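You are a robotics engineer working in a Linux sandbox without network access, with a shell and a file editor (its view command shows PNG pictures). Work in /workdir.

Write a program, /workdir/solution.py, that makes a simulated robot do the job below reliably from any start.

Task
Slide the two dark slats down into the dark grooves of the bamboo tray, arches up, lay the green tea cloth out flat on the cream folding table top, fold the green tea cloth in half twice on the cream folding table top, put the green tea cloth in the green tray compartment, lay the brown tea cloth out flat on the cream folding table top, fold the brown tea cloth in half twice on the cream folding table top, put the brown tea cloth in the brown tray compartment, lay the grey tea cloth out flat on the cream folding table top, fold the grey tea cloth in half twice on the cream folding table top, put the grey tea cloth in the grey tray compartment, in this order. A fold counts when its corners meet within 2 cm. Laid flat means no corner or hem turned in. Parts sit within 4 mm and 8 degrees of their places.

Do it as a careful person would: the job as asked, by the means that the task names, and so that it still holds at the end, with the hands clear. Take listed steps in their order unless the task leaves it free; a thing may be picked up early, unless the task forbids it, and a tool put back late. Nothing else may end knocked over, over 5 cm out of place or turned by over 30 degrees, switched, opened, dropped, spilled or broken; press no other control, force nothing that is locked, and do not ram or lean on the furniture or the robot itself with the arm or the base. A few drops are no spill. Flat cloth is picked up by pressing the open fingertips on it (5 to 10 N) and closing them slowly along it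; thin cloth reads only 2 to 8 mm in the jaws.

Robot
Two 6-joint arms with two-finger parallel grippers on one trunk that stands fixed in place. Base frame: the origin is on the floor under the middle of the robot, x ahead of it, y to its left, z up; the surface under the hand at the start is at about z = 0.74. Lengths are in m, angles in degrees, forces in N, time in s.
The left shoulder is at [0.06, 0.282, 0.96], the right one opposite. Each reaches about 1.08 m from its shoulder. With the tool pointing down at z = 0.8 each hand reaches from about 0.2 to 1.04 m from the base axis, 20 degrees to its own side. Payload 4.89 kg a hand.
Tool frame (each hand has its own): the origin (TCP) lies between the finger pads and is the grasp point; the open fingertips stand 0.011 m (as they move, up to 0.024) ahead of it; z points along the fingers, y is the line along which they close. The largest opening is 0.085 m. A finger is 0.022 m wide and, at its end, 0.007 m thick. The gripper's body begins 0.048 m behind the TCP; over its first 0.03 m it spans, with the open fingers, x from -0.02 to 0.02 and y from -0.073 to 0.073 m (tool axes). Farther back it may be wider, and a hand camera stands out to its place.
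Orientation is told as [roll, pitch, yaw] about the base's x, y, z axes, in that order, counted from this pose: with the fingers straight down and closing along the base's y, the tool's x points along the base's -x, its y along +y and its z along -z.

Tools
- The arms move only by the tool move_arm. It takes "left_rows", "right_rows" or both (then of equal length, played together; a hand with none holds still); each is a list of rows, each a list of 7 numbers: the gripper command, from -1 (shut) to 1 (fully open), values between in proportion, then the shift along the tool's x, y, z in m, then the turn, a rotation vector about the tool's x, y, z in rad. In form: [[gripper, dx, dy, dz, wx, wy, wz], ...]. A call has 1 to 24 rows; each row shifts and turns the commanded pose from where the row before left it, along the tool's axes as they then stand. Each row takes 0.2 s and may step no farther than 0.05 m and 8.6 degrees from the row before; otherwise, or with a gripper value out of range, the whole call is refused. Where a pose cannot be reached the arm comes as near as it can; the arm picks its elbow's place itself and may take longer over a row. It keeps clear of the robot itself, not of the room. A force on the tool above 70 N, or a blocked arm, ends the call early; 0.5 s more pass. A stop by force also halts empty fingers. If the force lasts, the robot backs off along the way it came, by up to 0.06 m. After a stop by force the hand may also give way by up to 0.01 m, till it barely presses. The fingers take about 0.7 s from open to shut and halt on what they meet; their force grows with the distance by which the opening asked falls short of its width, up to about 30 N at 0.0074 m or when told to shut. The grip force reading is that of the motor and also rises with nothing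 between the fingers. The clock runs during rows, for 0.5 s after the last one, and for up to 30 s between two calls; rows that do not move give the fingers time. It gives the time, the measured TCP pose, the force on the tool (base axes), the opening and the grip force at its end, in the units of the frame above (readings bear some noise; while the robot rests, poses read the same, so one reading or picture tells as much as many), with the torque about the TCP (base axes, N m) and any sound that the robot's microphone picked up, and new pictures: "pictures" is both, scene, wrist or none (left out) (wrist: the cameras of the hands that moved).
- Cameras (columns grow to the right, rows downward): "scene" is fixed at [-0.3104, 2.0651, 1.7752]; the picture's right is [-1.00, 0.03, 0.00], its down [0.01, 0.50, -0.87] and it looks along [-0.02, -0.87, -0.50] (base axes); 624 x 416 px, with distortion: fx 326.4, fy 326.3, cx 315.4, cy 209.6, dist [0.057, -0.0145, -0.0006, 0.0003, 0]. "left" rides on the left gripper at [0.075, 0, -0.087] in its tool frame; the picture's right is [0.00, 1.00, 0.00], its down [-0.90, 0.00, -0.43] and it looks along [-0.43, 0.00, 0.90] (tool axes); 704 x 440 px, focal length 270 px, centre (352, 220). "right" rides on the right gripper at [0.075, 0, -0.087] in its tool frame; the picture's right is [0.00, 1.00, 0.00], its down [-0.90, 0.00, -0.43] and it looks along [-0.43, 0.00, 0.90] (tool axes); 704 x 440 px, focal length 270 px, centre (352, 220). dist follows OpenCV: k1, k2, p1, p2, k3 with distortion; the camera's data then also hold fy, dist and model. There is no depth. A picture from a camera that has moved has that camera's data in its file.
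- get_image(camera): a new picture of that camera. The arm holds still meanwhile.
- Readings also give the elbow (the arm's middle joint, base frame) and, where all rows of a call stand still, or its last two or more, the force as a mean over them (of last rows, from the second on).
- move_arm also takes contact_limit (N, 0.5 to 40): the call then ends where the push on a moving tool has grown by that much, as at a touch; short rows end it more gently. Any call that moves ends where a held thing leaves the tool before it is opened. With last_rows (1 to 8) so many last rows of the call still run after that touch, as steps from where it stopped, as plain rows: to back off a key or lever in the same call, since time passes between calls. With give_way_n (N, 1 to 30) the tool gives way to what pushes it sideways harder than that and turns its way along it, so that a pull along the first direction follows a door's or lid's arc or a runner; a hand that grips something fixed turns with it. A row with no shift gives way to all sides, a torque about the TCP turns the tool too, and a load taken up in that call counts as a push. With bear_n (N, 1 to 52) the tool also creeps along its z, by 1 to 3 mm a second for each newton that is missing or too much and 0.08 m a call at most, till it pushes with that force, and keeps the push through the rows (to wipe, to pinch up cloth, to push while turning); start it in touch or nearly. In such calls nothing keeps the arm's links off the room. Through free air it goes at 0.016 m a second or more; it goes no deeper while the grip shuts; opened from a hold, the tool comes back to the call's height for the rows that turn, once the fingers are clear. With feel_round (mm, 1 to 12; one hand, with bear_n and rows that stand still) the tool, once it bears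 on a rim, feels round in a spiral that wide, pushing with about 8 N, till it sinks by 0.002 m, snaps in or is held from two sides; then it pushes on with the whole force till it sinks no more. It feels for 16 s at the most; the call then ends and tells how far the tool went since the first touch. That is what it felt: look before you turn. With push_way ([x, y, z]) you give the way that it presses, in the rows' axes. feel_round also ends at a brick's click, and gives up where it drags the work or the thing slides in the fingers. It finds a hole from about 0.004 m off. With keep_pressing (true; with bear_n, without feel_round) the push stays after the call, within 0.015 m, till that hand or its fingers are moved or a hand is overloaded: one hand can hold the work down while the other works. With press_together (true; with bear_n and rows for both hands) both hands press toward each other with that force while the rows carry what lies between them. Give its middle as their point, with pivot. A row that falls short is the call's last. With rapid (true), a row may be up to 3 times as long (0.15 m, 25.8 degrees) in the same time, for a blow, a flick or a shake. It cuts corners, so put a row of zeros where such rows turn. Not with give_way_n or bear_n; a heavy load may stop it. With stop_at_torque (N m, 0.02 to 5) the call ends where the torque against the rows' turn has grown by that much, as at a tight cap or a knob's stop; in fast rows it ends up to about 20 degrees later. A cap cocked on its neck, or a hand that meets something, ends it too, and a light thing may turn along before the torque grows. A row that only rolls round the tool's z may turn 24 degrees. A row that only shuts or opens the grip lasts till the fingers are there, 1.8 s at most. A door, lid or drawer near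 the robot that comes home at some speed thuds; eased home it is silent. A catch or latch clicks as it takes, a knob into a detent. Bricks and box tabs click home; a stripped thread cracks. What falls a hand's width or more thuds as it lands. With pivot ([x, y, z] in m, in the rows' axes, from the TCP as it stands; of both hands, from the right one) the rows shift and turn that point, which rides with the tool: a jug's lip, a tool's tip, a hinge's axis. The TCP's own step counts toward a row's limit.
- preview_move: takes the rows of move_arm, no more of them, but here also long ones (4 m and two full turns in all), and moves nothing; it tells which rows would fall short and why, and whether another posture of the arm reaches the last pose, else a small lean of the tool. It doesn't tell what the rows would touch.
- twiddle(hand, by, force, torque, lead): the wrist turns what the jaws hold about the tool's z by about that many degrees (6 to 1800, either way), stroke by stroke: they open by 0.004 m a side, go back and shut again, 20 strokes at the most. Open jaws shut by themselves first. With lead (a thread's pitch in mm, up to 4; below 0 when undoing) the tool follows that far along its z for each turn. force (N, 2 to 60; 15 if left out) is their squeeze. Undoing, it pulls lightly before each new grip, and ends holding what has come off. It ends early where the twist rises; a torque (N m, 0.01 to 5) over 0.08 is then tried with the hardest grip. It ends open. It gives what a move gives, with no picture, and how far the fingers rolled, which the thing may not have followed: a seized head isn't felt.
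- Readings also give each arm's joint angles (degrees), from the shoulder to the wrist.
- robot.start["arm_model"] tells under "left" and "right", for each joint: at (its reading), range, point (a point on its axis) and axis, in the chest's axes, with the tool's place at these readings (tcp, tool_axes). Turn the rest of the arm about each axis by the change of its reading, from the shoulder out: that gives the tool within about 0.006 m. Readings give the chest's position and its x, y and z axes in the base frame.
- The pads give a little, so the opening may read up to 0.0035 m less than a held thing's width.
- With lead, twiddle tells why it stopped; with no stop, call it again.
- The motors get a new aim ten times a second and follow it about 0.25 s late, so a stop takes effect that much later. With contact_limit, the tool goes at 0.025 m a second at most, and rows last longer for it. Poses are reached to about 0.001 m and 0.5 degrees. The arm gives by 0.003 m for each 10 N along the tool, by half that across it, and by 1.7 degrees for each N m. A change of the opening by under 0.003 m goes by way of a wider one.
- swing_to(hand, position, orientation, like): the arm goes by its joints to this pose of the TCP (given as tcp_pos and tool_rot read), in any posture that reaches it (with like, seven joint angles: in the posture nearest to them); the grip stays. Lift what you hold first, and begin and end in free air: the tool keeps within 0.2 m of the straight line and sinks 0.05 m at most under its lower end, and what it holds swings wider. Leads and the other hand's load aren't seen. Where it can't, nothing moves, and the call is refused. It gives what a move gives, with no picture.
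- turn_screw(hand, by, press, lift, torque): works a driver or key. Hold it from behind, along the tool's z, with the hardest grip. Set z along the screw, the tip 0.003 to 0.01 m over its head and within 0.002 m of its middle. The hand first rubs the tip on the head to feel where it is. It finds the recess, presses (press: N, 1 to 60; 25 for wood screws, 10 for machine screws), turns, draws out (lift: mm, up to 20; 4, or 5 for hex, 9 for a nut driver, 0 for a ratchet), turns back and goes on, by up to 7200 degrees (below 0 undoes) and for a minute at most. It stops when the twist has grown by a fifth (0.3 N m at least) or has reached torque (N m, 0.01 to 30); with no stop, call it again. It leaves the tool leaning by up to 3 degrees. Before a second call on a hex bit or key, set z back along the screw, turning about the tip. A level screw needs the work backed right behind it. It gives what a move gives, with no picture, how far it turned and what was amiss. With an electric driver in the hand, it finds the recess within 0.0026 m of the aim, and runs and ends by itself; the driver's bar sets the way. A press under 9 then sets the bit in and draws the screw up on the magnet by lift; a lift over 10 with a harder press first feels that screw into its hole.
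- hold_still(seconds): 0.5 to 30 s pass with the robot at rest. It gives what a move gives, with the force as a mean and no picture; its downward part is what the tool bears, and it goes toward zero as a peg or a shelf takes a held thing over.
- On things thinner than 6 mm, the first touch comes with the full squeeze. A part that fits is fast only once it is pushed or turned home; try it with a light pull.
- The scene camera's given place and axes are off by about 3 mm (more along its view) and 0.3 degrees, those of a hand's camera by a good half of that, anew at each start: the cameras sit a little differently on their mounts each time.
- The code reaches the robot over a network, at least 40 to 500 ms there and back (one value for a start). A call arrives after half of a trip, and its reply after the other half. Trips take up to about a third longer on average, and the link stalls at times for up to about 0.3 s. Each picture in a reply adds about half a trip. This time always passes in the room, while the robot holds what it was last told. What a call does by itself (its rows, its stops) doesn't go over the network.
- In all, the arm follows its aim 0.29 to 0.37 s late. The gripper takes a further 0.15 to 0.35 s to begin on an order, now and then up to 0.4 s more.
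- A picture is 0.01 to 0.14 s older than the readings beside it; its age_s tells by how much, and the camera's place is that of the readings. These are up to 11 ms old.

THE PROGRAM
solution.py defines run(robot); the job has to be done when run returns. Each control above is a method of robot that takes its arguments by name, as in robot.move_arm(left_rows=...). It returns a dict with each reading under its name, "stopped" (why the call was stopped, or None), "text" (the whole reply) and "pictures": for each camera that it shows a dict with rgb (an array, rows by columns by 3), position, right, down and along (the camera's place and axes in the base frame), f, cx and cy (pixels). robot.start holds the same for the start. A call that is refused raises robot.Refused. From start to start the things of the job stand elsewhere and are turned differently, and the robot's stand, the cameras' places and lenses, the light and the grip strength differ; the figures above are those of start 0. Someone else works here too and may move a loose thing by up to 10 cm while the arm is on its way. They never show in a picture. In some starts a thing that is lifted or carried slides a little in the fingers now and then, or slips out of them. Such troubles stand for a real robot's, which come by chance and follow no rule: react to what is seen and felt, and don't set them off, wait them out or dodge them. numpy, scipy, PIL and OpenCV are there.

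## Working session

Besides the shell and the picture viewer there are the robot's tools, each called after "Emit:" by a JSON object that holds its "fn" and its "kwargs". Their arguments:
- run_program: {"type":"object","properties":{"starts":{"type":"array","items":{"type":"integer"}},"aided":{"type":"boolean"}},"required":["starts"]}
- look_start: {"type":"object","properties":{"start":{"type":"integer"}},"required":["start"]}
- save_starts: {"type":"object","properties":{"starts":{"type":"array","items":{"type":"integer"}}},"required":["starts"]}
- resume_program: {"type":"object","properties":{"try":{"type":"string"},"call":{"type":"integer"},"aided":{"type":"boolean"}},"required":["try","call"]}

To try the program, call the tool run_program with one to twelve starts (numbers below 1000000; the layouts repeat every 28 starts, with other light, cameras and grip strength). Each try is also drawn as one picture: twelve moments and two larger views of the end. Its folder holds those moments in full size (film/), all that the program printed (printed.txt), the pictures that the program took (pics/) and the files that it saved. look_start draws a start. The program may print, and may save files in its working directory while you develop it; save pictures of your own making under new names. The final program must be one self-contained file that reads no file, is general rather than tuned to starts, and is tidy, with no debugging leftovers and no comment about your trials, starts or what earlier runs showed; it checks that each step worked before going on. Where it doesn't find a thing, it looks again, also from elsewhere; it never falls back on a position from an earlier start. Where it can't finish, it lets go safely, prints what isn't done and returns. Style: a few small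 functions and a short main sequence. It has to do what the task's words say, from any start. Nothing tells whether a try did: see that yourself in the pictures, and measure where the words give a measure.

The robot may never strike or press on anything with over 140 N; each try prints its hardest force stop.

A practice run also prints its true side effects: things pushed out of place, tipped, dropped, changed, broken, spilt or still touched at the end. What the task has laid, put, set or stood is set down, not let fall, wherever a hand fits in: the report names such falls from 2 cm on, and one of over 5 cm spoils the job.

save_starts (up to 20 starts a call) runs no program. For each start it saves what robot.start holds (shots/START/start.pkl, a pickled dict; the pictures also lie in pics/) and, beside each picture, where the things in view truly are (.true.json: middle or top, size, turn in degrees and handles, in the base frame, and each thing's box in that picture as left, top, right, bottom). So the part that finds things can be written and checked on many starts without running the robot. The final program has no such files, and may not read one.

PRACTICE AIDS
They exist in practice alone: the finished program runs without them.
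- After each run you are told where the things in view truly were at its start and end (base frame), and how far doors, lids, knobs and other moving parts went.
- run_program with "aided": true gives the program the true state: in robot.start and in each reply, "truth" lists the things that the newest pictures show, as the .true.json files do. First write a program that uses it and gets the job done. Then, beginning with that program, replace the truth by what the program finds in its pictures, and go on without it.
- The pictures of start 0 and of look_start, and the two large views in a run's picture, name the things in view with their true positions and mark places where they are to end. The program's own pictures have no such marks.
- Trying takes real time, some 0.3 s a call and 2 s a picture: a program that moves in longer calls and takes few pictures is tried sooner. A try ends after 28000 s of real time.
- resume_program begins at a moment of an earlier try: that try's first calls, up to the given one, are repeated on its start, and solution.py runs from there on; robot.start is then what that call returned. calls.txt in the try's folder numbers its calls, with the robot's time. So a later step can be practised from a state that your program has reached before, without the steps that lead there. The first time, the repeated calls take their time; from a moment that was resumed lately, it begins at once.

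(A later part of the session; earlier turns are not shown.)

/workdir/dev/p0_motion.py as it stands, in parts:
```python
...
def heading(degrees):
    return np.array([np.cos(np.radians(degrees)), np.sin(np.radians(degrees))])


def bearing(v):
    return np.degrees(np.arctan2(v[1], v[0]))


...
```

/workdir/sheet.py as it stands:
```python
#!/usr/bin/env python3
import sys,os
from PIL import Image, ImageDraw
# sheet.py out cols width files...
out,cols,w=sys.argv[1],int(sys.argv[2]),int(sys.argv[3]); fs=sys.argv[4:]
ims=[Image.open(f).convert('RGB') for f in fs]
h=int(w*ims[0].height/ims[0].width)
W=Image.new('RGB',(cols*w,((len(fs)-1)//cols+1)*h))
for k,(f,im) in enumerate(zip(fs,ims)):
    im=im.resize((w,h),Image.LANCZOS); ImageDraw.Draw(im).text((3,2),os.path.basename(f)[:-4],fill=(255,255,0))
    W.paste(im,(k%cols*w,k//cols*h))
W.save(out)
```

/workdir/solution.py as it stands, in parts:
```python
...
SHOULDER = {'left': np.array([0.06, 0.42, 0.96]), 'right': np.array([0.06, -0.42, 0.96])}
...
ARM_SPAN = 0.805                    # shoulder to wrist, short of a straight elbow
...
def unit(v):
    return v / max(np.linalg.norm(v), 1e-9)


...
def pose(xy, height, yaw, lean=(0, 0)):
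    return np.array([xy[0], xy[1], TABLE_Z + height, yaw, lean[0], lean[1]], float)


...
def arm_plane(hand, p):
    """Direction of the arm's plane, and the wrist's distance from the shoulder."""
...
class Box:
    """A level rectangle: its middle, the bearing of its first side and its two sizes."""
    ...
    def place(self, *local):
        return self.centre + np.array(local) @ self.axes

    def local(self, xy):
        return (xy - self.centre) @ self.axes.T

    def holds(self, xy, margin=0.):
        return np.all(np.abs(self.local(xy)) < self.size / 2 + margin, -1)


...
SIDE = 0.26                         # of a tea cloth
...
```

View /workdir/v/a.jpg

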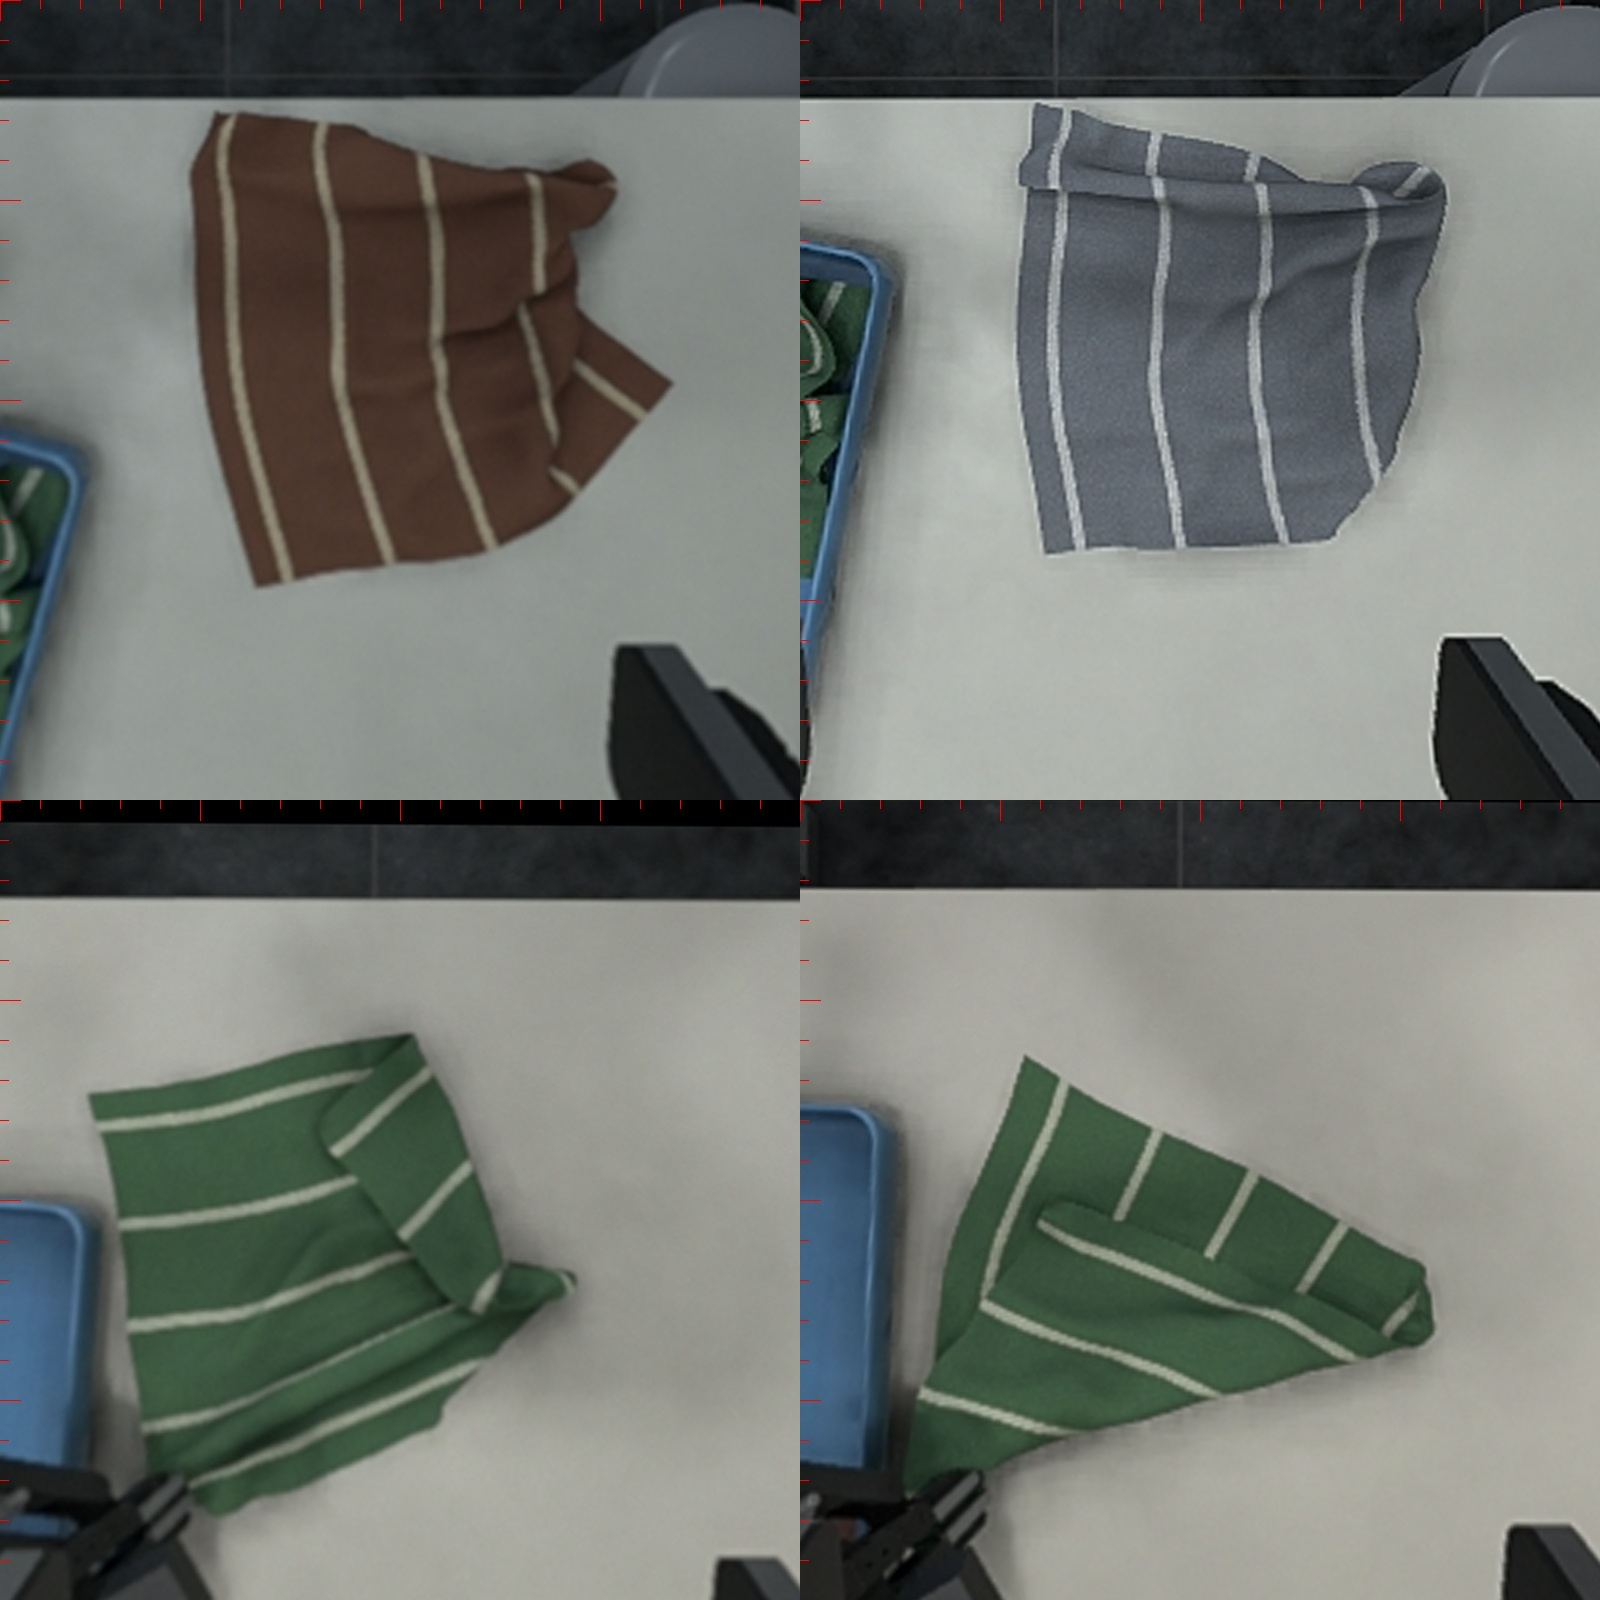

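```bash
cd /workdir
cat > /tmp/z.py <<'E'
import sys; sys.path.insert(0,'/workdir')
import json, numpy as np, solution as S
from solution import *
def things(st):
    T={}
    for c in ['scene','left','right']:
        for x in json.load(open(f'/workdir/shots/{st}/pics/000_{c}.true.json'))['things']: T.setdefault(x['name'],x)
    return T
def lean(hand,xy,h=0.003):
    out=unit(np.array(xy)-SHOULDER[hand][:2])
    for l in range(0,70):
        if arm_plane(hand,pose(xy,h,0,l*out))[1]<=ARM_SPAN: return l
    return 99
for st in range(28):
    T=things(st); t=T['cream folding table top']; tb=Box(t['top'],45,t['size']); b=T['narrow basket']; B=Box(b['centre'],b['yaw']+180,(0.155,0.52))
    front=0.345-0.03
    u=max(k for k in np.arange(-0.45,0.1,0.002) if any(B.holds(tb.place(k,v),0.025) for v in np.linspace(front,front-0.25,12)))
    r=[lean('right',tb.place(u+0.02,front-d)) for d in (0.02,0.125,0.23)]
    l=[lean('left',tb.place(u+0.23,front-d)) for d in (0.02,0.125,0.23)]
    g=T['grey tray compartment']['top'][:2]; gr=T['green tray compartment']['top'][:2]
    print(st,'basket uv',tb.local(B.centre).round(3),'yaw',b['yaw'],'u',round(u,3),'R lean',r,'L lean',l,'L grey/green comp',lean('left',g,0.02),lean('left',gr,0.02),'R centre',lean('right',tb.place(u+0.125,front-0.125)))
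E
timeout 200 python3 /tmp/z.py
```

```text
0 basket uv [-0.311 -0.018] yaw -137.0 u -0.2 R lean [0, 0, 0] L lean [0, 0, 0] L grey/green comp 33 0 R centre 18
1 basket uv [-0.261 -0.036] yaw -126.0 u -0.174 R lean [2, 0, 0] L lean [0, 0, 0] L grey/green comp 9 0 R centre 25
2 basket uv [-0.305 -0.057] yaw -127.0 u -0.22 R lean [0, 0, 0] L lean [0, 0, 0] L grey/green comp 20 0 R centre 13Traceback (most recent call last):
  File "/tmp/z.py", line 15, in <module>
    T=things(st); t=T['cream folding table top']; tb=Box(t['top'],45,t['size']); b=T['narrow basket']; B=Box(b['centre'],b['yaw']+180,(0.155,0.52))
                                                                                   ~^^^^^^^^^^^^^^^^^
KeyError: 'narrow basket'
```

```bash
cd /workdir && python3 - <<'E'
import pickle,numpy as np
s=pickle.load(open('shots/0/start.pkl','rb'))
for h in ('left',):
    m=s['arm_model'][h]
    print(m)
print(s.keys())
E
python3 sheet.py v/b.jpg 2 900 runs/006_start7/film/*0[4567]*.png 2>/dev/null; ls runs/006_start7/film runs/006_start3/film; grep -h "STOP" runs/006_start*/log.txt | grep -v "changed by" | cut -c1-220
```

```text
{'at': [0.16, 14.73, 0.0, 85.29, 100.03, 90.0, 0.17], 'range': [[-170.0, 170.0], [-95.0, 112.0], [0.0, 0.0], [2.0, 164.0], [-66.0, 273.0], [-170.0, 170.0], [-175.0, 175.0]], 'point': [[0.06, 0.42, 0.0], [0.0596, 0.282, 0.0], [0.0596, 0.282, 0.0], [0.1681, 0.4127, 0.411], [0.5541, 0.4116, 0.3428], [0.5537, 0.2846, 0.3428], [0.6537, 0.2843, 0.2428]], 'axis': [[0.0, 0.0, -1.0], [0.0029, 1.0, 0.0], [0.0, 0.0, 0.0], [0.0029, 1.0, 0.0], [-0.0029, -1.0, 0.0], [1.0, -0.0029, 0.0001], [-0.0001, 0.0, 1.0]], 'slides': [False, False, False, False, False, False, False], 'tcp': [0.6537, 0.2843, 0.1008], 'tool_axes': [[-1.0, -0.0001, -0.0001], [-0.0001, 1.0, 0.0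], [0.0001, 0.0, -1.0]]}
dict_keys(['stopped', 'text', 'time_s', 'left_tcp_pos', 'left_tool_rot', 'left_ft_force', 'left_ft_torque', 'left_width', 'left_finger_force', 'left_joint angles', 'left_elbow', 'right_tcp_pos', 'right_tool_rot', 'right_ft_force', 'right_ft_torque', 'right_width', 'right_finger_force', 'right_joint angles', 'right_elbow', 'chest position', 'chest axes', 'pictures', 'arm_model'])
runs/006_start3/film:
00_0s.png
01_7s.png
02_20s.png
03_26s.png
04_32s.png
05_47s.png
06_53s.png
07_65s.png
08_71s.png
09_77s.png
10_89s.png
11_93s.png

runs/006_start7/film:
00_0s.png
01_14s.png
02_20s.png
03_35s.png
04_48s.png
05_54s.png
06_68s.png
07_73s.png
08_86s.png
09_98s.png
10_104s.png
11_114s.png
  #37 t88 n23 3.8/33s L 0.779 0.252 h0.227 y-31 l0 e[-66 -30 -73] w0.1 R 0.763 0.105 h0.226 y-116 l22 e[ 53 -43 -74] w3.0 STOP row 15 (left hand): the held thing left the tool; the commanded pose is now the measured 
  #31 t66 n8 0.9/9s L 0.803 0.292 h0.088 y73 l13 e[  19    6 -209] w86.2 F[1.7 3.3 0.4] STOP row 2 (left hand): the force on the tool passed its limit at 99 N (the readings are from 
  #34 t69 n3 1.1/8s L 0.762 0.444 h0.050 y95 l6 e[ -3 -28  46] w32.7 F[ -1.8 -22.5   1.3] STOP row 3 (right hand): the force on the tool passed its limit at 85 N (the readings are from
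  #52 t106 n3 1.3/4s L 0.783 0.284 h0.286 y-44 l10 e[-36  18 206] w67.6 F[-0.5 -4.3 -8.5] STOP row 1 (right hand): the held thing left the tool; the commanded pose is now the measured 
  #32 t72 n8 0.9/6s L 0.877 0.224 h0.084 y74 l12 e[  51   -6 -214] w85.0 F[ 0.2 -0.6 -2.8] STOP row 2 (left hand): the force on the tool passed its limit at 90 N (the readings are from 
  #38 t87 n24 1.2/10s L 0.810 0.248 h0.303 y41 l5 e[-84 -84   3] w0.0 R 0.728 0.156 h0.299 y-132 l23 e[89 78 -1] w0.0 STOP row 2 (left hand): the held thing left the tool; the commanded pose is now the measured o
  #37 t81 n3 1.8/13s L 0.784 0.264 h0.110 y-96 l0 w0.0 STOP row 3 (left hand): the held thing left the tool; the commanded pose is now the measured o
  #48 t120 n21 2.0/10s L 0.861 0.368 h0.300 y45 l1 e[-58 -61   0] w0.0 R 0.710 0.217 h0.299 y-128 l25 e[59 56 -1] w2.1 STOP row 6 (left hand): the held thing left the tool; the commanded pose is now the measured o
```

```bash
cd /workdir && python3 - <<'E'
s=open('/tmp/z.py').read()
s=s.replace("b=T['narrow basket']; B=Box(b['centre'],b['yaw']+180,(0.155,0.52))","H={c:np.array(T[c+' tea cloth']['centre'][:2]) for c in ('green','brown','grey')}; a=bearing(H['green']-H['grey'])-91; B=Box(H['brown']+0.0055*heading(a+90),a,(0.155,0.52)); b={'yaw':round(a-45)}")
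s=s.replace("    T=things(st);","    T=things(st)\n    if len([k for k in T if 'tea' in k])<3 or 'grey tray compartment' not in T: print(st,list(T)); continue\n   ")
open('/tmp/z.py','w').write(s)
E
timeout 300 python3 /tmp/z.py
```

```text
0 basket uv [-0.314 -0.019] yaw -3 u -0.198 R lean [0, 0, 0] L lean [0, 0, 1] L grey/green comp 33 0 R centre 19
1 basket uv [-0.263 -0.036] yaw 9 u -0.176 R lean [2, 0, 0] L lean [0, 0, 0] L grey/green comp 9 0 R centre 24
2 basket uv [-0.308 -0.057] yaw 8 u -0.222 R lean [0, 0, 0] L lean [0, 0, 0] L grey/green comp 20 0 R centre 12
3 basket uv [-0.228 -0.067] yaw -5 u -0.104 R lean [17, 16, 17] L lean [0, 0, 4] L grey/green comp 0 27 R centre 99
4 basket uv [-0.295 -0.023] yaw -6 u -0.166 R lean [2, 2, 5] L lean [0, 0, 4] L grey/green comp 39 0 R centre 27
5 basket uv [-0.237  0.055] yaw -6 u -0.108 R lean [28, 29, 33] L lean [0, 2, 20] L grey/green comp 35 0 R centre 99
6 basket uv [-0.317  0.069] yaw 3 u -0.216 R lean [0, 0, 0] L lean [0, 0, 0] L grey/green comp 35 0 R centre 14
7 basket uv [-0.24  -0.055] yaw -17 u -0.064 R lean [26, 27, 30] L lean [0, 1, 19] L grey/green comp 28 0 R centre 99
8 basket uv [-0.241  0.03 ] yaw -13 u -0.084 R lean [21, 21, 24] L lean [0, 0, 16] L grey/green comp 34 0 R centre 99
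9 basket uv [-0.31 -0.06] yaw -5 u -0.186 R lean [9, 8, 10] L lean [0, 0, 0] L grey/green comp 22 0 R centre 37
10 basket uv [-0.224  0.024] yaw 12 u -0.128 R lean [10, 10, 13] L lean [0, 0, 9] L grey/green comp 29 0 R centre 42
11 basket uv [-0.23  0.06] yaw -11 u -0.074 R lean [26, 23, 24] L lean [0, 0, 0] L grey/green comp 11 0 R centre 99
12 basket uv [-0.223 -0.016] yaw 0 u -0.12 R lean [13, 12, 13] L lean [0, 0, 2] L grey/green comp 19 0 R centre 46
13 basket uv [-0.219 -0.065] yaw -8 u -0.08 R lean [22, 22, 25] L lean [0, 0, 16] L grey/green comp 35 0 R centre 99
14 basket uv [-0.303  0.022] yaw 3 u -0.204 R lean [6, 4, 5] L lean [0, 0, 0] L grey/green comp 7 0 R centre 31
15 basket uv [-0.326  0.037] yaw 0 u -0.224 R lean [0, 0, 0] L lean [0, 0, 0] L grey/green comp 33 0 R centre 12
16 basket uv [-0.279  0.039] yaw 10 u -0.18 R lean [0, 0, 2] L lean [0, 0, 3] L grey/green comp 33 0 R centre 23
17 basket uv [-0.25  -0.017] yaw 7 u -0.156 R lean [4, 4, 7] L lean [0, 0, 6] L grey/green comp 39 0 R centre 31
18 basket uv [-0.204  0.052] yaw 3 u -0.102 R lean [17, 16, 18] L lean [0, 0, 4] L grey/green comp 19 0 R centre 99
19 basket uv [-0.257 -0.057] yaw -14 u -0.094 R lean [18, 18, 22] L lean [0, 0, 14] L grey/green comp 33 0 R centre 99
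20 basket uv [-0.254  0.066] yaw -9 u -0.114 R lean [15, 13, 14] L lean [0, 0, 0] L grey/green comp 4 0 R centre 52
21 basket uv [-0.22   0.059] yaw -11 u -0.068 R lean [28, 25, 26] L lean [0, 0, 1] L grey/green comp 11 0 R centre 99
22 basket uv [-0.231 -0.004] yaw 3 u -0.132 R lean [9, 9, 12] L lean [0, 0, 9] L grey/green comp 28 0 R centre 40
23 basket uv [-0.283 -0.021] yaw 2 u -0.184 R lean [0, 0, 1] L lean [0, 0, 2] L grey/green comp 43 0 R centre 22
24 basket uv [-0.28  -0.024] yaw -1 u -0.174 R lean [2, 0, 0] L lean [0, 0, 0] L grey/green comp 12 0 R centre 25
25 basket uv [-0.263 -0.047] yaw 4 u -0.17 R lean [1, 1, 4] L lean [0, 0, 4] L grey/green comp 37 0 R centre 26
26 basket uv [-0.248  0.027] yaw 3 u -0.148 R lean [5, 6, 9] L lean [0, 0, 7] L grey/green comp 40 0 R centre 33
27 basket uv [-0.27   0.005] yaw 1 u -0.17 R lean [12, 12, 15] L lean [0, 0, 10] L grey/green comp 29 0 R centre 48
```

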